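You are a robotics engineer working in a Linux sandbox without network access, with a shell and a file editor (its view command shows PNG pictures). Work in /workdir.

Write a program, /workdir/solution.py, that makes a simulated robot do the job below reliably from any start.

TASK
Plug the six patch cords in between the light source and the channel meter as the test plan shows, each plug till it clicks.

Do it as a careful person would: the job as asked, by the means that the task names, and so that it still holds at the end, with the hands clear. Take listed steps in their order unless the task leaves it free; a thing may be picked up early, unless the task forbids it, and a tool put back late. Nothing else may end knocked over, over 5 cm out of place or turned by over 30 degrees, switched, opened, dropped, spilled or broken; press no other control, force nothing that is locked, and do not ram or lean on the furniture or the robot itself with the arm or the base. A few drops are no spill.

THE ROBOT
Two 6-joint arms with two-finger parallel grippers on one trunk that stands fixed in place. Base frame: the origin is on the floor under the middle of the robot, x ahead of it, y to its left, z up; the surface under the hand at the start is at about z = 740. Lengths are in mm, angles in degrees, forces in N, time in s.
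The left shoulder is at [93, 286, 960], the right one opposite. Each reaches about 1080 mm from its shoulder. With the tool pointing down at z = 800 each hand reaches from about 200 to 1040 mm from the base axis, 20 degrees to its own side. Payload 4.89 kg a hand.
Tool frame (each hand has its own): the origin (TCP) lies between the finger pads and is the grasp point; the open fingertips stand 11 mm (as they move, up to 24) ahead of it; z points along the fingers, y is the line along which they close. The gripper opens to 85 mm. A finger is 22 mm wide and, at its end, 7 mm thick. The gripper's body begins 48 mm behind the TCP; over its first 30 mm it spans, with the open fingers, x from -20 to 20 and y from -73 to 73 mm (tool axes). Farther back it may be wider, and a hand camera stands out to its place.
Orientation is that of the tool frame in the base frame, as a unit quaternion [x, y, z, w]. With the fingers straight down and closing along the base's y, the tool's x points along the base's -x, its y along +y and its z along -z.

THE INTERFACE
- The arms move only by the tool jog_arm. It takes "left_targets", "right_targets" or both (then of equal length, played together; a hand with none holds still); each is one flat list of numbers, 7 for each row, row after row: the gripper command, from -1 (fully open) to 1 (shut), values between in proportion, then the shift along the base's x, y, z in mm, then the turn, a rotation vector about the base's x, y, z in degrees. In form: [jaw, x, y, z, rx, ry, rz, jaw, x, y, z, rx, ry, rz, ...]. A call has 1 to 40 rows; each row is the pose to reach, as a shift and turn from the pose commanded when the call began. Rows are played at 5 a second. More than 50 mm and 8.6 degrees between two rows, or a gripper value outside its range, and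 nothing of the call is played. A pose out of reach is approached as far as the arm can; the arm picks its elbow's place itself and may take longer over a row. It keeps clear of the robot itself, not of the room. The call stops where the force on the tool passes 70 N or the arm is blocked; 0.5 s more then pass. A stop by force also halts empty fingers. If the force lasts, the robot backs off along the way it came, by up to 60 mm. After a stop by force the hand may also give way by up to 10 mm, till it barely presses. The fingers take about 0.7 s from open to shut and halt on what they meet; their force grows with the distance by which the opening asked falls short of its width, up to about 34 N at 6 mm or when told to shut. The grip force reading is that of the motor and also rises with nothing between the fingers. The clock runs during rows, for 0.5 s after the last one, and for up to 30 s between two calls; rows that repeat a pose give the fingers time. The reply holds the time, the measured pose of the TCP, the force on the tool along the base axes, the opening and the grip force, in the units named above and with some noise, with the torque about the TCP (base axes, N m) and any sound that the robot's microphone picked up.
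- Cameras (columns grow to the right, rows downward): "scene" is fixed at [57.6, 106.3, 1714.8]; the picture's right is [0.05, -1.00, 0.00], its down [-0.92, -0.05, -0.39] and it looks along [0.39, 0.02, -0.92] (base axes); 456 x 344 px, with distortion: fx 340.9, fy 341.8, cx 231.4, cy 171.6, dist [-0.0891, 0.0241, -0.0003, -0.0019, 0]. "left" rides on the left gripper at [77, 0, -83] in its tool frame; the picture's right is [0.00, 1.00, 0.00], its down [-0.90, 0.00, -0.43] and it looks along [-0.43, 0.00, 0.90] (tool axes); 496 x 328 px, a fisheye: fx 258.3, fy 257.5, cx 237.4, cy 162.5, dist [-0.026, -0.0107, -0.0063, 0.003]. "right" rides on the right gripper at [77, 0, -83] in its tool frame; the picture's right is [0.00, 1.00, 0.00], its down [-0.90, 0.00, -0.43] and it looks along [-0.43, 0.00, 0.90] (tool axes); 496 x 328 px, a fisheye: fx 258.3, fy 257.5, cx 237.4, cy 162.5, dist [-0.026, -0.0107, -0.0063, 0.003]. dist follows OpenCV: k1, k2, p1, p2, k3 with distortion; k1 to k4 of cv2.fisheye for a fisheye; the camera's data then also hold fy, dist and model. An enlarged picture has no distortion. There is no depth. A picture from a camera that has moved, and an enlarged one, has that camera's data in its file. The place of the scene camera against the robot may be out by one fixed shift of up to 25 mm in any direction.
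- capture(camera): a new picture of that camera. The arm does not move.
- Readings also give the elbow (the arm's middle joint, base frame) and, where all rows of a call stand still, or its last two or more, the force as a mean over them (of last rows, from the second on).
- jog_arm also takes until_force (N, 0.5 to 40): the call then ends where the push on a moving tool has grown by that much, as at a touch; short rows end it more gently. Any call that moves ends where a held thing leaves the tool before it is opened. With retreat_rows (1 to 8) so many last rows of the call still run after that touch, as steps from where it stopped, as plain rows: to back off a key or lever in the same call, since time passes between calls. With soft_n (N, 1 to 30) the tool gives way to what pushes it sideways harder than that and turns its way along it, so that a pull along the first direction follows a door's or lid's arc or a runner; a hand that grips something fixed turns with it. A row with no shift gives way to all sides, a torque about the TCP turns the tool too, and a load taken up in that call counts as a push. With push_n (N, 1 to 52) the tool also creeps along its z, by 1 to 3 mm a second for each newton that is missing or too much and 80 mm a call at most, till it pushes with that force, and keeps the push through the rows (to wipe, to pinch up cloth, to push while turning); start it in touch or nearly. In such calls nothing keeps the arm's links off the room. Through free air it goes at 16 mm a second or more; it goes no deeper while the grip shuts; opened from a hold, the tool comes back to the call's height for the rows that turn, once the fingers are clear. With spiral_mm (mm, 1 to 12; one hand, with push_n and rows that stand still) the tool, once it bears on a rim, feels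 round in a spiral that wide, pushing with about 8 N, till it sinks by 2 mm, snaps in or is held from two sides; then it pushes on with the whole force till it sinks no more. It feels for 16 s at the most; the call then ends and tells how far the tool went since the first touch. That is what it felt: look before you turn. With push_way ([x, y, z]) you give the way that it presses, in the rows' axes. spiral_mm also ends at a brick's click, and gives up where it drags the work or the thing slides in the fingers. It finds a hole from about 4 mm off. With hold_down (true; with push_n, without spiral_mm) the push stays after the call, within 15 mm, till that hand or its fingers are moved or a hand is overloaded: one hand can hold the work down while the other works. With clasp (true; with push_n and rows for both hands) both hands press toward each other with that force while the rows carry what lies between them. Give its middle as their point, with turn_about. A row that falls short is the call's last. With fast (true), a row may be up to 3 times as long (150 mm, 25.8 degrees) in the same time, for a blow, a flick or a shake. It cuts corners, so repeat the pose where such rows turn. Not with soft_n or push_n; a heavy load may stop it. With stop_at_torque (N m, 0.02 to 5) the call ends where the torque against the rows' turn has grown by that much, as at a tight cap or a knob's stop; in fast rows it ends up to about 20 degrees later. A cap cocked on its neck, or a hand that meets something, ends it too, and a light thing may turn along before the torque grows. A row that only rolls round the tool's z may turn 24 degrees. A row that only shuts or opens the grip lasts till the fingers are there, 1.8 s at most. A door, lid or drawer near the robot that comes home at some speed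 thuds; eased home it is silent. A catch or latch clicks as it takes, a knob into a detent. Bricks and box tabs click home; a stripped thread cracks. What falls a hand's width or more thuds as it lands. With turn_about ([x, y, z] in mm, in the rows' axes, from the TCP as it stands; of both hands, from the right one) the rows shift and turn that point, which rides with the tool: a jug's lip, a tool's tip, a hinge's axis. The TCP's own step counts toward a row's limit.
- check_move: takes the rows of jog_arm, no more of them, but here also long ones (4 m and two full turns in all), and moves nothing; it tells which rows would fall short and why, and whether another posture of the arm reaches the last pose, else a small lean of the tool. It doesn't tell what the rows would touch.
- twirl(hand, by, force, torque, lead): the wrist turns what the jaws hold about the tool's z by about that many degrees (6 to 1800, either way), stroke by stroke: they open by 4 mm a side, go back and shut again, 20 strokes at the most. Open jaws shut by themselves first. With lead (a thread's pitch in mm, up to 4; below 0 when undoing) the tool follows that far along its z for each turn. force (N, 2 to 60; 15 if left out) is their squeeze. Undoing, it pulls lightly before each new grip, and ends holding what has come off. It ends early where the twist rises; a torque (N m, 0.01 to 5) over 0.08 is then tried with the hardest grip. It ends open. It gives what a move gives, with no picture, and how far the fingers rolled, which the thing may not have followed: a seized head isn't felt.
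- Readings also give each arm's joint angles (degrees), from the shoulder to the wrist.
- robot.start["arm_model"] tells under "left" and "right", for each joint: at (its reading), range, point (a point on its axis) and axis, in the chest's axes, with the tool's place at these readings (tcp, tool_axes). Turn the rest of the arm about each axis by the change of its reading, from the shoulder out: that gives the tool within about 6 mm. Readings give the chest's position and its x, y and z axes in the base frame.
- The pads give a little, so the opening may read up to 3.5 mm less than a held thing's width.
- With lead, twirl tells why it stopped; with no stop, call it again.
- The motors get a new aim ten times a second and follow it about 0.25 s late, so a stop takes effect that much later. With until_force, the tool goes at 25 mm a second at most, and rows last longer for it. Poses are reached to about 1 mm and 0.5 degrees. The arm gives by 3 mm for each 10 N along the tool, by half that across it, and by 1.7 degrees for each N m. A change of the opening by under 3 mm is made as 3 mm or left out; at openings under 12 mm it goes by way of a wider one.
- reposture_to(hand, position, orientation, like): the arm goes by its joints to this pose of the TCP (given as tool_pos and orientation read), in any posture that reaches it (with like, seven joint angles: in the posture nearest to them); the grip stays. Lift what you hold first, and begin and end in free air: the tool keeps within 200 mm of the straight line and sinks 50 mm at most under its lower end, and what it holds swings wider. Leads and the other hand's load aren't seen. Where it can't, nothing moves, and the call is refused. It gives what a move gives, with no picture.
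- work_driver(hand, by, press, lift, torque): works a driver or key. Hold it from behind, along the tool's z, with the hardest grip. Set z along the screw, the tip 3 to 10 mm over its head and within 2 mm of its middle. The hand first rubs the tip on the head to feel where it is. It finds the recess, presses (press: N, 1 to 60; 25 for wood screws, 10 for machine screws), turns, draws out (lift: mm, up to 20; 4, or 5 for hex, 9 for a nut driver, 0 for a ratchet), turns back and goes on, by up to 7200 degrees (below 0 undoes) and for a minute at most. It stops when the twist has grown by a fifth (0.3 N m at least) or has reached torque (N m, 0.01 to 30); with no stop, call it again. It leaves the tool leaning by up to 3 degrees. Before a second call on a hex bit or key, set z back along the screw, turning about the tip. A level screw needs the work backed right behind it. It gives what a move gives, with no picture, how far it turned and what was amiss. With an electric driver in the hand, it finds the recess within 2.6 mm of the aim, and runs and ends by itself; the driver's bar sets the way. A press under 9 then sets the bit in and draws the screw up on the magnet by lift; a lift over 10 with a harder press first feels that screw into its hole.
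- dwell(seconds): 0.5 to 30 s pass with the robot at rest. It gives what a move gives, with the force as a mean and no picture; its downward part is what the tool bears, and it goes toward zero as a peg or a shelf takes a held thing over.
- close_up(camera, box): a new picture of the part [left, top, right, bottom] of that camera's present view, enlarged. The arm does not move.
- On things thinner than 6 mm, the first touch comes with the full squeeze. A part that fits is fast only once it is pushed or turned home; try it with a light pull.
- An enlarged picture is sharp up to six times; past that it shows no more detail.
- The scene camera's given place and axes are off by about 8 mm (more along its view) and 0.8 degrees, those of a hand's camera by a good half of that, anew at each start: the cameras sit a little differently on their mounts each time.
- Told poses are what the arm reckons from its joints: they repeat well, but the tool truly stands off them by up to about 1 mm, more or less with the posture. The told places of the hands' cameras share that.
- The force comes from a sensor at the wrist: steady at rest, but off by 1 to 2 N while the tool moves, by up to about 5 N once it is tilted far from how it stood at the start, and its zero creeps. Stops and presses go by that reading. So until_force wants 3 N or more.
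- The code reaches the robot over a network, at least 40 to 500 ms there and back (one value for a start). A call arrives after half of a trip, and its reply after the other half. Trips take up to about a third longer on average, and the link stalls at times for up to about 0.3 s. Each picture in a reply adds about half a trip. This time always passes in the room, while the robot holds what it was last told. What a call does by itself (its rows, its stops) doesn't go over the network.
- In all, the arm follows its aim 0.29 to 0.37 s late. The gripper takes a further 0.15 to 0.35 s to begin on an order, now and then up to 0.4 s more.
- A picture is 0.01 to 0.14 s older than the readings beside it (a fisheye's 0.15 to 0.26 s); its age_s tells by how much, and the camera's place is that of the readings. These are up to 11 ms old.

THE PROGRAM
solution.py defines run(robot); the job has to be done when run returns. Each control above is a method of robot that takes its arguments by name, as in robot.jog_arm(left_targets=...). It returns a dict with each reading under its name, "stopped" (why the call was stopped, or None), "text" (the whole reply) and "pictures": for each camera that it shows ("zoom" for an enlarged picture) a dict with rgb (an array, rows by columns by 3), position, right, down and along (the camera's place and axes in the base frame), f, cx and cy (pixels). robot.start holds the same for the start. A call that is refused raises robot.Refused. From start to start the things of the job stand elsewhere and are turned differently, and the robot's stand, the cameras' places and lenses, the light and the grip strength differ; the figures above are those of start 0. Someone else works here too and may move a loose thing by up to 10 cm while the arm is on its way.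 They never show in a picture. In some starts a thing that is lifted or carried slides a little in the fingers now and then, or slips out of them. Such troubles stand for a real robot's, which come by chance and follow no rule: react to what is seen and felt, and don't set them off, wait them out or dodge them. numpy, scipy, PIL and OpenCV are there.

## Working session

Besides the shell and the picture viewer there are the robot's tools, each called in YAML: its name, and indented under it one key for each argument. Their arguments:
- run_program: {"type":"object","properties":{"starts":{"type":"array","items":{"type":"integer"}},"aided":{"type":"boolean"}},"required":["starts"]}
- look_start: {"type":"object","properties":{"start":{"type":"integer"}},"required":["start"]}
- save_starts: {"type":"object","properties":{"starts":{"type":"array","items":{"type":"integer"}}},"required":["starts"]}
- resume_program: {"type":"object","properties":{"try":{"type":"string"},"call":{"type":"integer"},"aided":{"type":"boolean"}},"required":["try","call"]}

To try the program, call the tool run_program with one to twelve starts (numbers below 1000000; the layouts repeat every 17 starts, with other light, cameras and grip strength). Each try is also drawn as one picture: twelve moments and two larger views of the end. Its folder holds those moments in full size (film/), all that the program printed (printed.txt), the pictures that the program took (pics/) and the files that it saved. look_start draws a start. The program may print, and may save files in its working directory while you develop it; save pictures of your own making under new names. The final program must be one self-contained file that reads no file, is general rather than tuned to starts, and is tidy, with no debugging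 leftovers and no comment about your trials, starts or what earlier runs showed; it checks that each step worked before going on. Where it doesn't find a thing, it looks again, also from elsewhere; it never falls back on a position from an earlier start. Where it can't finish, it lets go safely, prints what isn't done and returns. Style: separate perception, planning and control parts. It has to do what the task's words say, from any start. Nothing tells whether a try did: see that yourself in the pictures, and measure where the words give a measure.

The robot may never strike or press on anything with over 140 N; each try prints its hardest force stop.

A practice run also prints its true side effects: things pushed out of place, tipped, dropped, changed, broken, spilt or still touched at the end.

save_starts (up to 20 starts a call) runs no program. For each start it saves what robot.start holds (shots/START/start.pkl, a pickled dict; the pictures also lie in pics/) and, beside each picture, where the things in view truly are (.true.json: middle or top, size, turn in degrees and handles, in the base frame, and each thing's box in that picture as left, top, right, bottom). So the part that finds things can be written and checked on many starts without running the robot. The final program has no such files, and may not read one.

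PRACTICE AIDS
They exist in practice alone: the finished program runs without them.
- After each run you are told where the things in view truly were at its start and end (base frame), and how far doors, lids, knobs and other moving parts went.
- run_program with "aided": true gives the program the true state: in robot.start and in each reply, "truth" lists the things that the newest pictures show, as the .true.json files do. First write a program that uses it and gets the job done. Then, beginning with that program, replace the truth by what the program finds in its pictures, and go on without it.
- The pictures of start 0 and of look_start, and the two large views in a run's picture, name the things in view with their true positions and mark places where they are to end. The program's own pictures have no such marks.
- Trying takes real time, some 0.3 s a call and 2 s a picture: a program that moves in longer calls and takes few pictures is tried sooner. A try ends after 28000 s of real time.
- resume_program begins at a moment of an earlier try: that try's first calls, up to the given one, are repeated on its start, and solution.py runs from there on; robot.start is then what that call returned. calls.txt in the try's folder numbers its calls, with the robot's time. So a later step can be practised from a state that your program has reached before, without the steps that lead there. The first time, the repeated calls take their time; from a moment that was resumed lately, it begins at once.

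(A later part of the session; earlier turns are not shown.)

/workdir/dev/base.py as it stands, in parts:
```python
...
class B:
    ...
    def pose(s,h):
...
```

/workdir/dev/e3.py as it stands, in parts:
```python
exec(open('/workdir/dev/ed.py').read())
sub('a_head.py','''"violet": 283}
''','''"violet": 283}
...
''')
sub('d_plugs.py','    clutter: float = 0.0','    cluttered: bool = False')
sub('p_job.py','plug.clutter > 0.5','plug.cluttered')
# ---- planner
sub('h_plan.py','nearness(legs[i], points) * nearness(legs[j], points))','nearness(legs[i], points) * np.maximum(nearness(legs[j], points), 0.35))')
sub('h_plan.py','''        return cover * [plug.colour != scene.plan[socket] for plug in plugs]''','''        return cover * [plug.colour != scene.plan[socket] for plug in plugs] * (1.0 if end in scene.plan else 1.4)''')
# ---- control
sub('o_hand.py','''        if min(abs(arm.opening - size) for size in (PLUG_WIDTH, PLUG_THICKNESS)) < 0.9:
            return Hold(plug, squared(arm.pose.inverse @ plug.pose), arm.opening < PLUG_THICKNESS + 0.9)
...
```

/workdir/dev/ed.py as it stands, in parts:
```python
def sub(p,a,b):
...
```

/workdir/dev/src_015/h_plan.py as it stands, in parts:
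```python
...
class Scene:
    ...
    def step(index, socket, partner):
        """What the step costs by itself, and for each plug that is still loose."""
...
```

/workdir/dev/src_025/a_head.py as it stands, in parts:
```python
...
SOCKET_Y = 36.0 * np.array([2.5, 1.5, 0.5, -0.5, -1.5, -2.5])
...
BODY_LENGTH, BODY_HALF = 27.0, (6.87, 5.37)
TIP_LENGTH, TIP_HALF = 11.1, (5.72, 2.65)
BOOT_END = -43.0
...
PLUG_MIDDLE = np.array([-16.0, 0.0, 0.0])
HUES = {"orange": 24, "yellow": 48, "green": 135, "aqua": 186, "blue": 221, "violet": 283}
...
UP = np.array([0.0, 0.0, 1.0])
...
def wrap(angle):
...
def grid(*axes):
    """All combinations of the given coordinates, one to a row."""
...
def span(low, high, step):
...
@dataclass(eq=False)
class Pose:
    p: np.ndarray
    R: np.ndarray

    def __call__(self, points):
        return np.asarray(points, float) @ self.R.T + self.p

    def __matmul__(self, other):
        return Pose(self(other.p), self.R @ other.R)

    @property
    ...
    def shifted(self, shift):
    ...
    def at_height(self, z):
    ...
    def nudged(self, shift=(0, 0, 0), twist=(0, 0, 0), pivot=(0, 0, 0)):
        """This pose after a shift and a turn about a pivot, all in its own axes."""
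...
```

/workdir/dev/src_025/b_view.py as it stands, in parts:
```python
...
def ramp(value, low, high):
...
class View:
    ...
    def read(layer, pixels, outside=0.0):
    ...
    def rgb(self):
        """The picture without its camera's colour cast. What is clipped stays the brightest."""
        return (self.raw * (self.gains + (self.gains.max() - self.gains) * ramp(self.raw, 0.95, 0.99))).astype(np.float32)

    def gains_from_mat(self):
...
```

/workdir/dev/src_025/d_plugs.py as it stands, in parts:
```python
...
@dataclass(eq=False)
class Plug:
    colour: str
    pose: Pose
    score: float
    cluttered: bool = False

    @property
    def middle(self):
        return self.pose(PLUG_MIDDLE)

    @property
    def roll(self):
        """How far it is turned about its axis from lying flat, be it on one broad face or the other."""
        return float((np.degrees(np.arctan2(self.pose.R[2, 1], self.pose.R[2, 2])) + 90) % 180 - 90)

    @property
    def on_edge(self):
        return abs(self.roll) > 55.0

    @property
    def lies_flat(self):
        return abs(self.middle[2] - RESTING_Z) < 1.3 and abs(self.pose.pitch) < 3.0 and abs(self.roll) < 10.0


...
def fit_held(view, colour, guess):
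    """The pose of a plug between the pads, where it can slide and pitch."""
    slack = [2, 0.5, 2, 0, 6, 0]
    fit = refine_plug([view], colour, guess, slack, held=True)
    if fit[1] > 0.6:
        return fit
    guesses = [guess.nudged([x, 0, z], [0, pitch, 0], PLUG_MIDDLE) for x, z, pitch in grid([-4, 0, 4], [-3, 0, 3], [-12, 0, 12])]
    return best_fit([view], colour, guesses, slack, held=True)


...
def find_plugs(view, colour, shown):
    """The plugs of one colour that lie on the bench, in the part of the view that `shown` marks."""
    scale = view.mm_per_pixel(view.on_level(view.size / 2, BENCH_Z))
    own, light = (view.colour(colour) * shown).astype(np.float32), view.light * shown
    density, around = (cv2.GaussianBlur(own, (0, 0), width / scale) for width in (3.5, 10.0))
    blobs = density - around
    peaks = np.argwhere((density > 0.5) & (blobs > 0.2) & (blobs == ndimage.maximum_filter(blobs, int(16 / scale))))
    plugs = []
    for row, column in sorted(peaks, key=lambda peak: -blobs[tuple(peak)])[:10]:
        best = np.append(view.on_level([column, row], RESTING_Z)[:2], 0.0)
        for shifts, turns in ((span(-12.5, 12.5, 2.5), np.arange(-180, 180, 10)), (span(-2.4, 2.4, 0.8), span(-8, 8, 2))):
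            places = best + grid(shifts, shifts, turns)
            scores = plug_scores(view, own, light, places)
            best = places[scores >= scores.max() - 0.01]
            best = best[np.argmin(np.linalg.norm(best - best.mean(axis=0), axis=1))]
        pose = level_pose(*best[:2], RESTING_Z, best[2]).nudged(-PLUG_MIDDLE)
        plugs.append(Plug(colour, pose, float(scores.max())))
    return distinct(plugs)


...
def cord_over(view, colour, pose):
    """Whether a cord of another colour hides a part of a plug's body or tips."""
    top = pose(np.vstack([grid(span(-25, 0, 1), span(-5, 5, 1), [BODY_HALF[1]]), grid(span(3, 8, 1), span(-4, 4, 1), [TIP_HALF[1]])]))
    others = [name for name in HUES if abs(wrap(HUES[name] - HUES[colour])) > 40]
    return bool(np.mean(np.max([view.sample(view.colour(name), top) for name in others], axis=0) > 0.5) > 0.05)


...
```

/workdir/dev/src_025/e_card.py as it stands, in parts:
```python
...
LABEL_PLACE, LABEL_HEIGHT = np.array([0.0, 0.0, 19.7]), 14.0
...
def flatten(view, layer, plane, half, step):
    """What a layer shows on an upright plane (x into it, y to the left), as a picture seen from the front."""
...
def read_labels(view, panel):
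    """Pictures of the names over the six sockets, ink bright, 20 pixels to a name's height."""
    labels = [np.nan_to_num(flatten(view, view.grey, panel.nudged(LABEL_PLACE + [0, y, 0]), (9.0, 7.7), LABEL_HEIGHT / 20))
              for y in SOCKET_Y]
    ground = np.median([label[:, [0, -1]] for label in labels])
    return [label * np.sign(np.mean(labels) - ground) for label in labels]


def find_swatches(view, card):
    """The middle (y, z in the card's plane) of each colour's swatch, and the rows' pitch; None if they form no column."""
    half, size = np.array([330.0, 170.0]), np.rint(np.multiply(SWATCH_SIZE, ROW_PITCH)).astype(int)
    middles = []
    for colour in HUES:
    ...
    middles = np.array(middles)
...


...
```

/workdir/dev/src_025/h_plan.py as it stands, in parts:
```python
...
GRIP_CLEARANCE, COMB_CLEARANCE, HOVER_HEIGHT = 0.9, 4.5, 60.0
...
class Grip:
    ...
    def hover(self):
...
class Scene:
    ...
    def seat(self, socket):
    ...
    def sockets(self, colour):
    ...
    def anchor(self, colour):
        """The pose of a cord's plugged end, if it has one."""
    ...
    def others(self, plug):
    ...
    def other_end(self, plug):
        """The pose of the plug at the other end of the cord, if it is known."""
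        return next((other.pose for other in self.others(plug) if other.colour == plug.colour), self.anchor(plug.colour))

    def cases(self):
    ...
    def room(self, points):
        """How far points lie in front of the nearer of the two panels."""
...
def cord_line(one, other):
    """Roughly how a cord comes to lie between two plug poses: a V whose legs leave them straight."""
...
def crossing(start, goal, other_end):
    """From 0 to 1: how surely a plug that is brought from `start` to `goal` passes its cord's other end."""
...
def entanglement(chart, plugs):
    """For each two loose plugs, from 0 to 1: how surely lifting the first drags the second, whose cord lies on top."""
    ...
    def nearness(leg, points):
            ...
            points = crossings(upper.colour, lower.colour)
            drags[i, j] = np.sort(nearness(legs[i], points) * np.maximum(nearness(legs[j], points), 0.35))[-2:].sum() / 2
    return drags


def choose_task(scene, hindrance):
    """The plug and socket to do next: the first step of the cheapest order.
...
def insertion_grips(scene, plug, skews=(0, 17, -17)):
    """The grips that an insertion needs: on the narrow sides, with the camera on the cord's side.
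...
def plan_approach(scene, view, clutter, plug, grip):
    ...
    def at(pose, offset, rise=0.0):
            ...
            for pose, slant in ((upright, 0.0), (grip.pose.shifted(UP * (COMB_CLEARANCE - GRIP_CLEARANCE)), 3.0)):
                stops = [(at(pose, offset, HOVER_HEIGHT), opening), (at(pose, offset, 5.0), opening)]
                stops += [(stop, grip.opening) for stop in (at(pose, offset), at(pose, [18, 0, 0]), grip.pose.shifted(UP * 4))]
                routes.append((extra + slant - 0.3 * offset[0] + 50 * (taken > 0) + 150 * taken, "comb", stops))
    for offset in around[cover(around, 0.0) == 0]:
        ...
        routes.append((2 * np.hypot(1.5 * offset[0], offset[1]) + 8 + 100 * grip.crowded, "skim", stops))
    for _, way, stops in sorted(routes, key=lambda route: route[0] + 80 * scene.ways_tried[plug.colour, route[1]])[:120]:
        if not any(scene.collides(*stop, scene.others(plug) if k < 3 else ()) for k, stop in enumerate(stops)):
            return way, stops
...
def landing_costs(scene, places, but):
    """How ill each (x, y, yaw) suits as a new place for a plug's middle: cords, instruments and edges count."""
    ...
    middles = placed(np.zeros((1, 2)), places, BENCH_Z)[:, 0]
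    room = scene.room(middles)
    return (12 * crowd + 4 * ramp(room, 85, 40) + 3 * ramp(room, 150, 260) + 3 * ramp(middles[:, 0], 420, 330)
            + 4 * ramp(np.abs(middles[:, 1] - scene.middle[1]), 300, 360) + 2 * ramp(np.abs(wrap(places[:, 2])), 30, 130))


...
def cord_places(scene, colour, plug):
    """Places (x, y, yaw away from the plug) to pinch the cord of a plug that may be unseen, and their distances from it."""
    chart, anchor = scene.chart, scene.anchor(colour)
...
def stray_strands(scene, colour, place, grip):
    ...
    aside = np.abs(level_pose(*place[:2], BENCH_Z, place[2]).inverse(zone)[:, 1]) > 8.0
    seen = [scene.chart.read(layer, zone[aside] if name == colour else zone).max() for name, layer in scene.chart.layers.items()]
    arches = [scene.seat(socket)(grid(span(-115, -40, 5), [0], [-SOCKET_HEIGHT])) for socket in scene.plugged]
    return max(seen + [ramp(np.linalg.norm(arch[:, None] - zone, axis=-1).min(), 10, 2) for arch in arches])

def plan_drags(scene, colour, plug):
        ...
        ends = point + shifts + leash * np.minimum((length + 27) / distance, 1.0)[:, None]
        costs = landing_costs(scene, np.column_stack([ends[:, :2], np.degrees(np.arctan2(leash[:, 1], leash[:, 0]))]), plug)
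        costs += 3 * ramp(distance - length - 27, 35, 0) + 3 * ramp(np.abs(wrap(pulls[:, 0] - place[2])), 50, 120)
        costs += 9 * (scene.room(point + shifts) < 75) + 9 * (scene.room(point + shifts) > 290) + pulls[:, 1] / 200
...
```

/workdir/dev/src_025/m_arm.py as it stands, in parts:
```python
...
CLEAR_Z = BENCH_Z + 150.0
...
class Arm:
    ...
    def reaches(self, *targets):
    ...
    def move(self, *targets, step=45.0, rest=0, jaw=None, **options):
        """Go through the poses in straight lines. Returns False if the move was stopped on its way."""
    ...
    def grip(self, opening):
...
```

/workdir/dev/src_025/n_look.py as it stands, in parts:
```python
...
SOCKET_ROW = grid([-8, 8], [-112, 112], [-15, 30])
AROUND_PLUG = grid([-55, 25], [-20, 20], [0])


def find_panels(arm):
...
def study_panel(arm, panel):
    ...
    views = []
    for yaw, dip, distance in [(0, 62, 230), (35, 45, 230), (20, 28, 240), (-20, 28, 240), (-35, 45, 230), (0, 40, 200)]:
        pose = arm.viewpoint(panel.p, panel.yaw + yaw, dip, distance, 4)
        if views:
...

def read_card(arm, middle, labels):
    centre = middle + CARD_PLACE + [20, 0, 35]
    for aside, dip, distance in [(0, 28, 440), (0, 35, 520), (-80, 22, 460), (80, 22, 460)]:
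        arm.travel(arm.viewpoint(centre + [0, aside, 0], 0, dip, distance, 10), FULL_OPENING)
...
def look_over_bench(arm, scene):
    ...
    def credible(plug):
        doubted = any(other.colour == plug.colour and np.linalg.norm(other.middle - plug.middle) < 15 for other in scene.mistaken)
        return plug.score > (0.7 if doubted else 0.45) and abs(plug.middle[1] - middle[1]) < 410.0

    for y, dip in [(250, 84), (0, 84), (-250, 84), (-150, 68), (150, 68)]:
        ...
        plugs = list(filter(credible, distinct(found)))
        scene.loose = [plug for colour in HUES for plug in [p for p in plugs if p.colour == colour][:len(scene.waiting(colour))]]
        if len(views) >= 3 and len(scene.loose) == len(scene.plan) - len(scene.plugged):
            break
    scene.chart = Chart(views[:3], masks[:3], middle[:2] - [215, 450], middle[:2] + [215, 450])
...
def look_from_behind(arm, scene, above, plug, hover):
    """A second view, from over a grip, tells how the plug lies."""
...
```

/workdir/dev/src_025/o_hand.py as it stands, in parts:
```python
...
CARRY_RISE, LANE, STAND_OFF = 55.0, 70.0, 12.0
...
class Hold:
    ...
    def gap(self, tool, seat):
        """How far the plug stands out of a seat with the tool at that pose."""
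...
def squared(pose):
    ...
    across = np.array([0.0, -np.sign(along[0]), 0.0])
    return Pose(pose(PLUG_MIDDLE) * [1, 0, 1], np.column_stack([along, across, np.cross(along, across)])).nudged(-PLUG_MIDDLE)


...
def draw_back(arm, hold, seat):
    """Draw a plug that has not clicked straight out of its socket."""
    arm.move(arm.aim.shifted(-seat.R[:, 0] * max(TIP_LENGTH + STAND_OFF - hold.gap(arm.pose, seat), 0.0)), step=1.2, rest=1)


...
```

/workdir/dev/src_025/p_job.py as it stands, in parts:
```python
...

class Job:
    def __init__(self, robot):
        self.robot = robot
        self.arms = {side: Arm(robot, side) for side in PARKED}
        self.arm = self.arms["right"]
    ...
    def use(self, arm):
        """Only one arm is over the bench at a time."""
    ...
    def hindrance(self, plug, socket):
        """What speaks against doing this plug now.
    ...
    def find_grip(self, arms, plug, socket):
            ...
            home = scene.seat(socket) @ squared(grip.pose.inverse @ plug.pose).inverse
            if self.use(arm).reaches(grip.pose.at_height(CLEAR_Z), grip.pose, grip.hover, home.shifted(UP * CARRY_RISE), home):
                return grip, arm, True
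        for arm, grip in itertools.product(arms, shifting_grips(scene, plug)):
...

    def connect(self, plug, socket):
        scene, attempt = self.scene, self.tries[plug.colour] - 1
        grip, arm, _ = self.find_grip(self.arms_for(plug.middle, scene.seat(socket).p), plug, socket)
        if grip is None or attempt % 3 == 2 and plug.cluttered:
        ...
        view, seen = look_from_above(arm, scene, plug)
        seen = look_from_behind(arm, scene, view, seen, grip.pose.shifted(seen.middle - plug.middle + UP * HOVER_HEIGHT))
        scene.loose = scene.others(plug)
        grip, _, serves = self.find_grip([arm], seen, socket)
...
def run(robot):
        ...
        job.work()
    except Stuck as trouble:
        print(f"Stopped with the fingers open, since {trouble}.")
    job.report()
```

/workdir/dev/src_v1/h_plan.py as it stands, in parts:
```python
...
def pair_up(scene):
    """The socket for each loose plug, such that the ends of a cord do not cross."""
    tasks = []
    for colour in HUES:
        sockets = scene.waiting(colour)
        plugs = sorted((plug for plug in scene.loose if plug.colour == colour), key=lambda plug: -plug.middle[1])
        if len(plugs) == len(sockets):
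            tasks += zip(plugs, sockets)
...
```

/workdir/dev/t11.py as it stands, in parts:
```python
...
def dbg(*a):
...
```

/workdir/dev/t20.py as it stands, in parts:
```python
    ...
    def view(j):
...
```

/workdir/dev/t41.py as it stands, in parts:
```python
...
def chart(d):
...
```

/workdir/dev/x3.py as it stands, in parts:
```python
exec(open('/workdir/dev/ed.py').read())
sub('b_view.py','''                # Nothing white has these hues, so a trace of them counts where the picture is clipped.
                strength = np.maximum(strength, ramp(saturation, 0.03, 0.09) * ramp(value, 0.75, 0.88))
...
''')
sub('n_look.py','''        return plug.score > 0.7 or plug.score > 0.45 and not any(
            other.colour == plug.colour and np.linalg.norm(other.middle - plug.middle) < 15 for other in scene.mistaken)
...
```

```bash
cd /workdir && python3 dev/t43.py 025_start79 025_start98 025_start83 025_start77 | grep -v ran > /tmp/before.txt; cat /tmp/before.txt; python3 - <<'E'
exec(open('/workdir/dev/ed.py').read())
# --- long lines
sub('b_view.py',"""        return (self.raw * (self.gains + (self.gains.max() - self.gains) * ramp(self.raw, 0.95, 0.99))).astype(np.float32)
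""","""        gains = self.gains + (self.gains.max() - self.gains) * ramp(self.raw, 0.95, 0.99)
        return (self.raw * gains).astype(np.float32)
""")
sub('d_plugs.py',"""    guesses = [guess.nudged([x, 0, z], [0, pitch, 0], PLUG_MIDDLE) for x, z, pitch in grid([-4, 0, 4], [-3, 0, 3], [-12, 0, 12])]
""","""    guesses = [guess.nudged([x, 0, z], [0, pitch, 0], PLUG_MIDDLE)
               for x, z, pitch in grid([-4, 0, 4], [-3, 0, 3], [-12, 0, 12])]
""")
sub('d_plugs.py',"""    plugs = []
    for row, column in sorted(peaks""","""    coarse, fine = (span(-12.5, 12.5, 2.5), np.arange(-180, 180, 10)), (span(-2.4, 2.4, 0.8), span(-8, 8, 2))
    plugs = []
    for row, column in sorted(peaks""")
sub('d_plugs.py',"in ((span(-12.5, 12.5, 2.5), np.arange(-180, 180, 10)), (span(-2.4, 2.4, 0.8), span(-8, 8, 2))):","in (coarse, fine):")
sub('d_plugs.py',"""[BODY_HALF[1]]), grid(span(3, 8, 1), span(-4, 4, 1), [TIP_HALF[1]])]))
""","""[BODY_HALF[1]]),
                          grid(span(3, 8, 1), span(-4, 4, 1), [TIP_HALF[1]])]))
""")
sub('d_plugs.py','''class Plug:
''','''class Plug:
    """A plug as it was seen; the score, from 0 to 1, tells how surely."""
''')
sub('e_card.py',"""    labels = [np.nan_to_num(flatten(view, view.grey, panel.nudged(LABEL_PLACE + [0, y, 0]), (9.0, 7.7), LABEL_HEIGHT / 20))
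              for y in SOCKET_Y]
""","""    planes = [panel.nudged(LABEL_PLACE + [0, y, 0]) for y in SOCKET_Y]
    labels = [np.nan_to_num(flatten(view, view.grey, plane, (9.0, 7.7), LABEL_HEIGHT / 20)) for plane in planes]
""")
sub('e_card.py',"The middle (y, z in the card's plane) of each colour's swatch, and the rows' pitch; None if they form no column.","Each colour's swatch (y, z in the card's plane) and the rows' pitch; None if they form no column.")
sub('h_plan.py',"""        return next((other.pose for other in self.others(plug) if other.colour == plug.colour), self.anchor(plug.colour))
""","""        loose_ends = (other.pose for other in self.others(plug) if other.colour == plug.colour)
        return next(loose_ends, self.anchor(plug.colour))
""")
sub('h_plan.py',"""            drags[i, j] = np.sort(nearness(legs[i], points) * np.maximum(nearness(legs[j], points), 0.35))[-2:].sum() / 2
""","""            holds = nearness(legs[i], points) * np.maximum(nearness(legs[j], points), 0.35)
            drags[i, j] = np.sort(holds)[-2:].sum() / 2
""")
s=open('src/h_plan.py').read()
a=s.index('def choose_task('); b=s.index('# ---',a)
s=s[:a]+'''class Ordering:
    """What the ways cost in which the loose plugs, known by their indices, can be taken to the free sockets.

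    It costs to take a plug that is covered or hemmed in by then, to pull its cord from under a loose one or even wind
    it round that, to strain the cord, and to cross it over its own loose end, which would twist that onto its edge.
    """

    def __init__(self, scene):
        self.scene, self.plugs = scene, scene.loose
        self.pairs = {colour: scene.sockets(colour) for colour in HUES}
        self.drags = entanglement(scene.chart, scene.loose)
        marks = [PLUG_MIDDLE, [BOOT_END - 15, 0, 0]]
        self.spots = np.reshape([plug.pose(marks)[:, :2] for plug in self.plugs], (-1, 2, 2))
        for name in ("covering", "hemming", "dragging", "own_cost", "least_cost"):
            setattr(self, name, cache(getattr(self, name)))

    def covering(self, socket, end):
        """How much each plug is covered by the cord from a socket to another, or to the loose plug of that index."""
        scene = self.scene
        if end in scene.plan:
            line, weight = cord_line(scene.seat(socket), scene.seat(end)), 1.0
        else:
            line, weight = cord_line(scene.seat(socket), self.plugs[end].pose)[:60], 1.4
        cover = ramp(np.linalg.norm(line[:, None, None] - self.spots, axis=-1).min(axis=0), 36.0, 16.0) @ [0.7, 0.3]
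        return cover * [plug.colour != scene.plan[socket] for plug in self.plugs] * weight

    def hemming(self, socket):
        """Which plugs can no longer be gripped squarely once a socket is taken."""
        before = self.scene
        after = replace(before, plugged=before.plugged | {socket}, loose=[])
        return np.array([np.linalg.norm(plug.middle - before.seat(socket).p) < 130.0
                         and not insertion_grips(after, plug, [0]) and bool(insertion_grips(before, plug, [0]))
                         for plug in self.plugs])

    def dragging(self, index, socket):
        """What it costs, for each other plug that is still loose, to take this one to a socket."""
        start, goal = self.plugs[index].middle, self.scene.seat(socket).p
        passing = np.array([crossing(start, goal, other.middle) for other in self.plugs])
        return (self.drags[index] * (2.5 + 4.5 * passing * (self.drags[index] > self.drags[:, index]))).tolist()

    def own_cost(self, index, socket, partner):
        """What it does to a plug's own cord to take it to a socket; `partner` is the other end if that is loose."""
        scene, start, goal = self.scene, self.plugs[index].middle, self.scene.seat(socket).p
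        if partner is None:
            other = next(other for other in self.pairs[scene.plan[socket]] if other != socket)
            return 0.3 * crossing(start, goal, scene.seat(other).p)
        end = self.plugs[partner]
        strain = ramp(np.linalg.norm(goal - end.middle), 260.0, 400.0)
        return 1.5 * strain + 5.0 * crossing(start, goal, end.pose.p) + 3.0 * self.hemming(socket)[partner]

    def steps(self, left, waiting):
        """The steps (index, socket, whole cost, own cost) that are open while these plugs and sockets are left."""
        cover, hemmed, begun = np.zeros(len(self.plugs)), np.zeros(len(self.plugs), bool), 0
        ends = {colour: [i for i in left if self.plugs[i].colour == colour] for colour in HUES}
        for colour, pair in self.pairs.items():
            taken = [socket for socket in pair if socket not in waiting]
            begun += len(taken) == 1
            if taken and len(taken + ends[colour]) > 1:
                cover += self.covering(*(taken + ends[colour])[:2])
            for socket in taken:
                hemmed |= self.hemming(socket)
        burden = (cover + 0.5 * cover ** 2 + 3.0 * hemmed + 0.1 * begun).tolist()
        for index in left:
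            colour = self.plugs[index].colour
            partner = next((j for j in ends[colour] if j != index), None)
            for socket in waiting.intersection(self.pairs[colour]):
                own, dragged = self.own_cost(index, socket, partner), self.dragging(index, socket)
                yield index, socket, own + burden[index] + sum(dragged[j] for j in left), own

    def least_cost(self, left, waiting):
        steps = list(self.steps(left, waiting))
        steps = [step for step in steps if step[3] < 2.5] or steps
        return min((cost + self.least_cost(left - {i}, waiting - {socket}) for i, socket, cost, _ in steps), default=0)


def choose_task(scene, hindrance):
    """The plug and socket to do next: the first step of the cheapest order."""
    ordering, plugs = Ordering(scene), scene.loose
    left, waiting = frozenset(range(len(plugs))), frozenset(scene.plan) - scene.plugged
    tasks = [(cost + ordering.least_cost(left - {i}, waiting - {socket}) + hindrance(plugs[i], socket), plugs[i], socket)
             for i, socket, cost, _ in ordering.steps(left, waiting)]
    dbg("costs", " ".join(f"{p.colour[:2]}{p.middle[1]:.0f}>{s[0]}{s[1]}:{c:.2f}" for c, p, s in sorted(tasks, key=lambda t: t[0])[:6]), "drags", " ".join(f"{plugs[i].colour[:2]}{plugs[i].middle[1]:.0f}<{plugs[j].colour[:2]}{plugs[j].middle[1]:.0f}:{ordering.drags[i][j]:.1f}" for i in left for j in left if ordering.drags[i][j] > 0.1))  #DBG
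    return min(tasks, key=lambda task: task[0])[1:] if tasks else (None, None)


'''+s[b:]
s=s.replace("""    tasks = [(cost + ordering.least_cost(left - {i}, waiting - {socket}) + hindrance(plugs[i], socket), plugs[i], socket)
             for i, socket, cost, _ in ordering.steps(left, waiting)]
""","""    tasks = []
    for index, socket, cost, _ in ordering.steps(left, waiting):
        later = ordering.least_cost(left - {index}, waiting - {socket})
        tasks.append((cost + later + hindrance(plugs[index], socket), plugs[index], socket))
""")
open('src/h_plan.py','w').write(s)
sub('h_plan.py',"""                stops = [(at(pose, offset, HOVER_HEIGHT), opening), (at(pose, offset, 5.0), opening)]
                stops += [(stop, grip.opening) for stop in (at(pose, offset), at(pose, [18, 0, 0]), grip.pose.shifted(UP * 4))]
""","""                down = [at(pose, offset, HOVER_HEIGHT), at(pose, offset, 5.0)]
                along = [at(pose, offset), at(pose, [18, 0, 0]), grip.pose.shifted(UP * 4)]
                stops = [(stop, opening) for stop in down] + [(stop, grip.opening) for stop in along]
""")
sub('h_plan.py',"""    for _, way, stops in sorted(routes, key=lambda route: route[0] + 80 * scene.ways_tried[plug.colour, route[1]])[:120]:
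""","""    routes.sort(key=lambda route: route[0] + 80 * scene.ways_tried[plug.colour, route[1]])
    for _, way, stops in routes[:120]:
""")
sub('h_plan.py',"""    room = scene.room(middles)
    return (12 * crowd + 4 * ramp(room, 85, 40) + 3 * ramp(room, 150, 260) + 3 * ramp(middles[:, 0], 420, 330)
            + 4 * ramp(np.abs(middles[:, 1] - scene.middle[1]), 300, 360) + 2 * ramp(np.abs(wrap(places[:, 2])), 30, 130))
""","""    room, aside = scene.room(middles), np.abs(middles[:, 1] - scene.middle[1])
    return (12 * crowd + 4 * ramp(room, 85, 40) + 3 * ramp(room, 150, 260) + 3 * ramp(middles[:, 0], 420, 330)
            + 4 * ramp(aside, 300, 360) + 2 * ramp(np.abs(wrap(places[:, 2])), 30, 130))
""")
sub('h_plan.py',"Places (x, y, yaw away from the plug) to pinch the cord of a plug that may be unseen, and their distances from it.","Places (x, y, yaw away from the plug) to pinch the cord of a plug, seen or not, and how far along they lie.")
sub('h_plan.py',"""    seen = [scene.chart.read(layer, zone[aside] if name == colour else zone).max() for name, layer in scene.chart.layers.items()]
""","""    seen = [scene.chart.read(layer, zone[aside] if name == colour else zone).max()
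            for name, layer in scene.chart.layers.items()]
""")
sub('h_plan.py',"""        costs = landing_costs(scene, np.column_stack([ends[:, :2], np.degrees(np.arctan2(leash[:, 1], leash[:, 0]))]), plug)
""","""        yaws = np.degrees(np.arctan2(leash[:, 1], leash[:, 0]))
        costs = landing_costs(scene, np.column_stack([ends[:, :2], yaws]), plug)
""")
sub('n_look.py',"""    for yaw, dip, distance in [(0, 62, 230), (35, 45, 230), (20, 28, 240), (-20, 28, 240), (-35, 45, 230), (0, 40, 200)]:
""","""    for yaw, dip, distance in CALIBRATION_VIEWS:
""")
sub('n_look.py',"""AROUND_PLUG = grid([-55, 25], [-20, 20], [0])
""","""AROUND_PLUG = grid([-55, 25], [-20, 20], [0])
CALIBRATION_VIEWS = [(0, 62, 230), (35, 45, 230), (20, 28, 240), (-20, 28, 240), (-35, 45, 230), (0, 40, 200)]
""")
sub('n_look.py',"""        doubted = any(other.colour == plug.colour and np.linalg.norm(other.middle - plug.middle) < 15 for other in scene.mistaken)
""","""        doubted = any(other.colour == plug.colour and np.linalg.norm(other.middle - plug.middle) < 15
                      for other in scene.mistaken)
""")
sub('n_look.py',"""        scene.loose = [plug for colour in HUES for plug in [p for p in plugs if p.colour == colour][:len(scene.waiting(colour))]]
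""","""        scene.loose = [plug for colour in HUES
                       for plug in [p for p in plugs if p.colour == colour][:len(scene.waiting(colour))]]
""")
sub('n_look.py','''def read_card(arm, middle, labels):
''','''def read_card(arm, middle, labels):
    """The colour for each socket, read from the test plan that stands behind the instruments."""
''')
sub('o_hand.py',"""    return Pose(pose(PLUG_MIDDLE) * [1, 0, 1], np.column_stack([along, across, np.cross(along, across)])).nudged(-PLUG_MIDDLE)
""","""    axes = np.column_stack([along, across, np.cross(along, across)])
    return Pose(pose(PLUG_MIDDLE) * [1, 0, 1], axes).nudged(-PLUG_MIDDLE)
""")
sub('o_hand.py',"""    arm.move(arm.aim.shifted(-seat.R[:, 0] * max(TIP_LENGTH + STAND_OFF - hold.gap(arm.pose, seat), 0.0)), step=1.2, rest=1)
""","""    way_out = max(TIP_LENGTH + STAND_OFF - hold.gap(arm.pose, seat), 0.0)
    arm.move(arm.aim.shifted(-seat.R[:, 0] * way_out), step=1.2, rest=1)
""")
sub('p_job.py',"""            if self.use(arm).reaches(grip.pose.at_height(CLEAR_Z), grip.pose, grip.hover, home.shifted(UP * CARRY_RISE), home):
""","""            path = [grip.pose.at_height(CLEAR_Z), grip.pose, grip.hover, home.shifted(UP * CARRY_RISE), home]
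            if self.use(arm).reaches(*path):
""")
sub('p_job.py',"""        seen = look_from_behind(arm, scene, view, seen, grip.pose.shifted(seen.middle - plug.middle + UP * HOVER_HEIGHT))
""","""        seen = look_from_behind(arm, scene, view, seen, grip.hover.shifted(seen.middle - plug.middle))
""")
sub('p_job.py','''    def connect(self, plug, socket):
''','''    def connect(self, plug, socket):
        """Take a plug and plug it in. One that cannot be taken the right way is moved to where it can."""
''')
sub('p_job.py','''class Job:
''','''class Job:
    """Leads both arms through the job and keeps count of what has been tried."""

''')
sub('p_job.py','''    except Stuck as trouble:
        print(f"Stopped with the fingers open, since {trouble}.")
''','''    except (Stuck, robot.Refused) as trouble:
        print(f"Stopped, since {trouble}.")
''')
sub('a_head.py','''class Pose:
''','''class Pose:
    """A frame's origin and axes. Called with points in that frame, it gives them in the outer one."""
''')
E
grep -n '.\{121,\}' src/*.py | grep -v '#DBG'; dev/build.sh; python3 dev/t43.py 025_start79 025_start98 025_start83 025_start77 | grep -v ran
```

```text
025_start79 gr-70>2 aq68>A aq18>3 bl117>F gr-23>E vi-173>6 vi-127>D bl156>5 or218>C or262>4 ye-236>1 ye-284>B 23.2s
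025_start98 or219>C gr-82>2 aq60>A bl121>F aq14>3 gr-34>E or261>4 vi-143>6 vi-101>D bl162>5 ye-232>1 ye-280>B 21.2s
025_start83 gr-67>2 vi-162>6 bl111>5 aq68>A gr-21>E vi-118>D aq21>3 bl158>F or204>C or251>4 ye-250>1 ye-298>B 24.4s
025_start77 or289>C! gr-64>2 aq68>A gr-16>E aq20>3 vi-160>6 vi-120>D or337>4 ye-207>1 bl183>F ye-254>B bl231>5 22.7s
2008 solution.py
025_start79 gr-70>2 aq68>A aq18>3 bl117>F gr-23>E vi-173>6 vi-127>D bl156>5 or218>C or262>4 ye-236>1 ye-284>B 23.2s
025_start98 or219>C gr-82>2 aq60>A bl121>F aq14>3 gr-34>E or261>4 vi-143>6 vi-101>D bl162>5 ye-232>1 ye-280>B 21.7s
025_start83 gr-67>2 vi-162>6 bl111>5 aq68>A gr-21>E vi-118>D aq21>3 bl158>F or204>C or251>4 ye-250>1 ye-298>B 24.8s
025_start77 or289>C! gr-64>2 aq68>A gr-16>E aq20>3 vi-160>6 vi-120>D or337>4 ye-207>1 bl183>F ye-254>B bl231>5 22.7s
```

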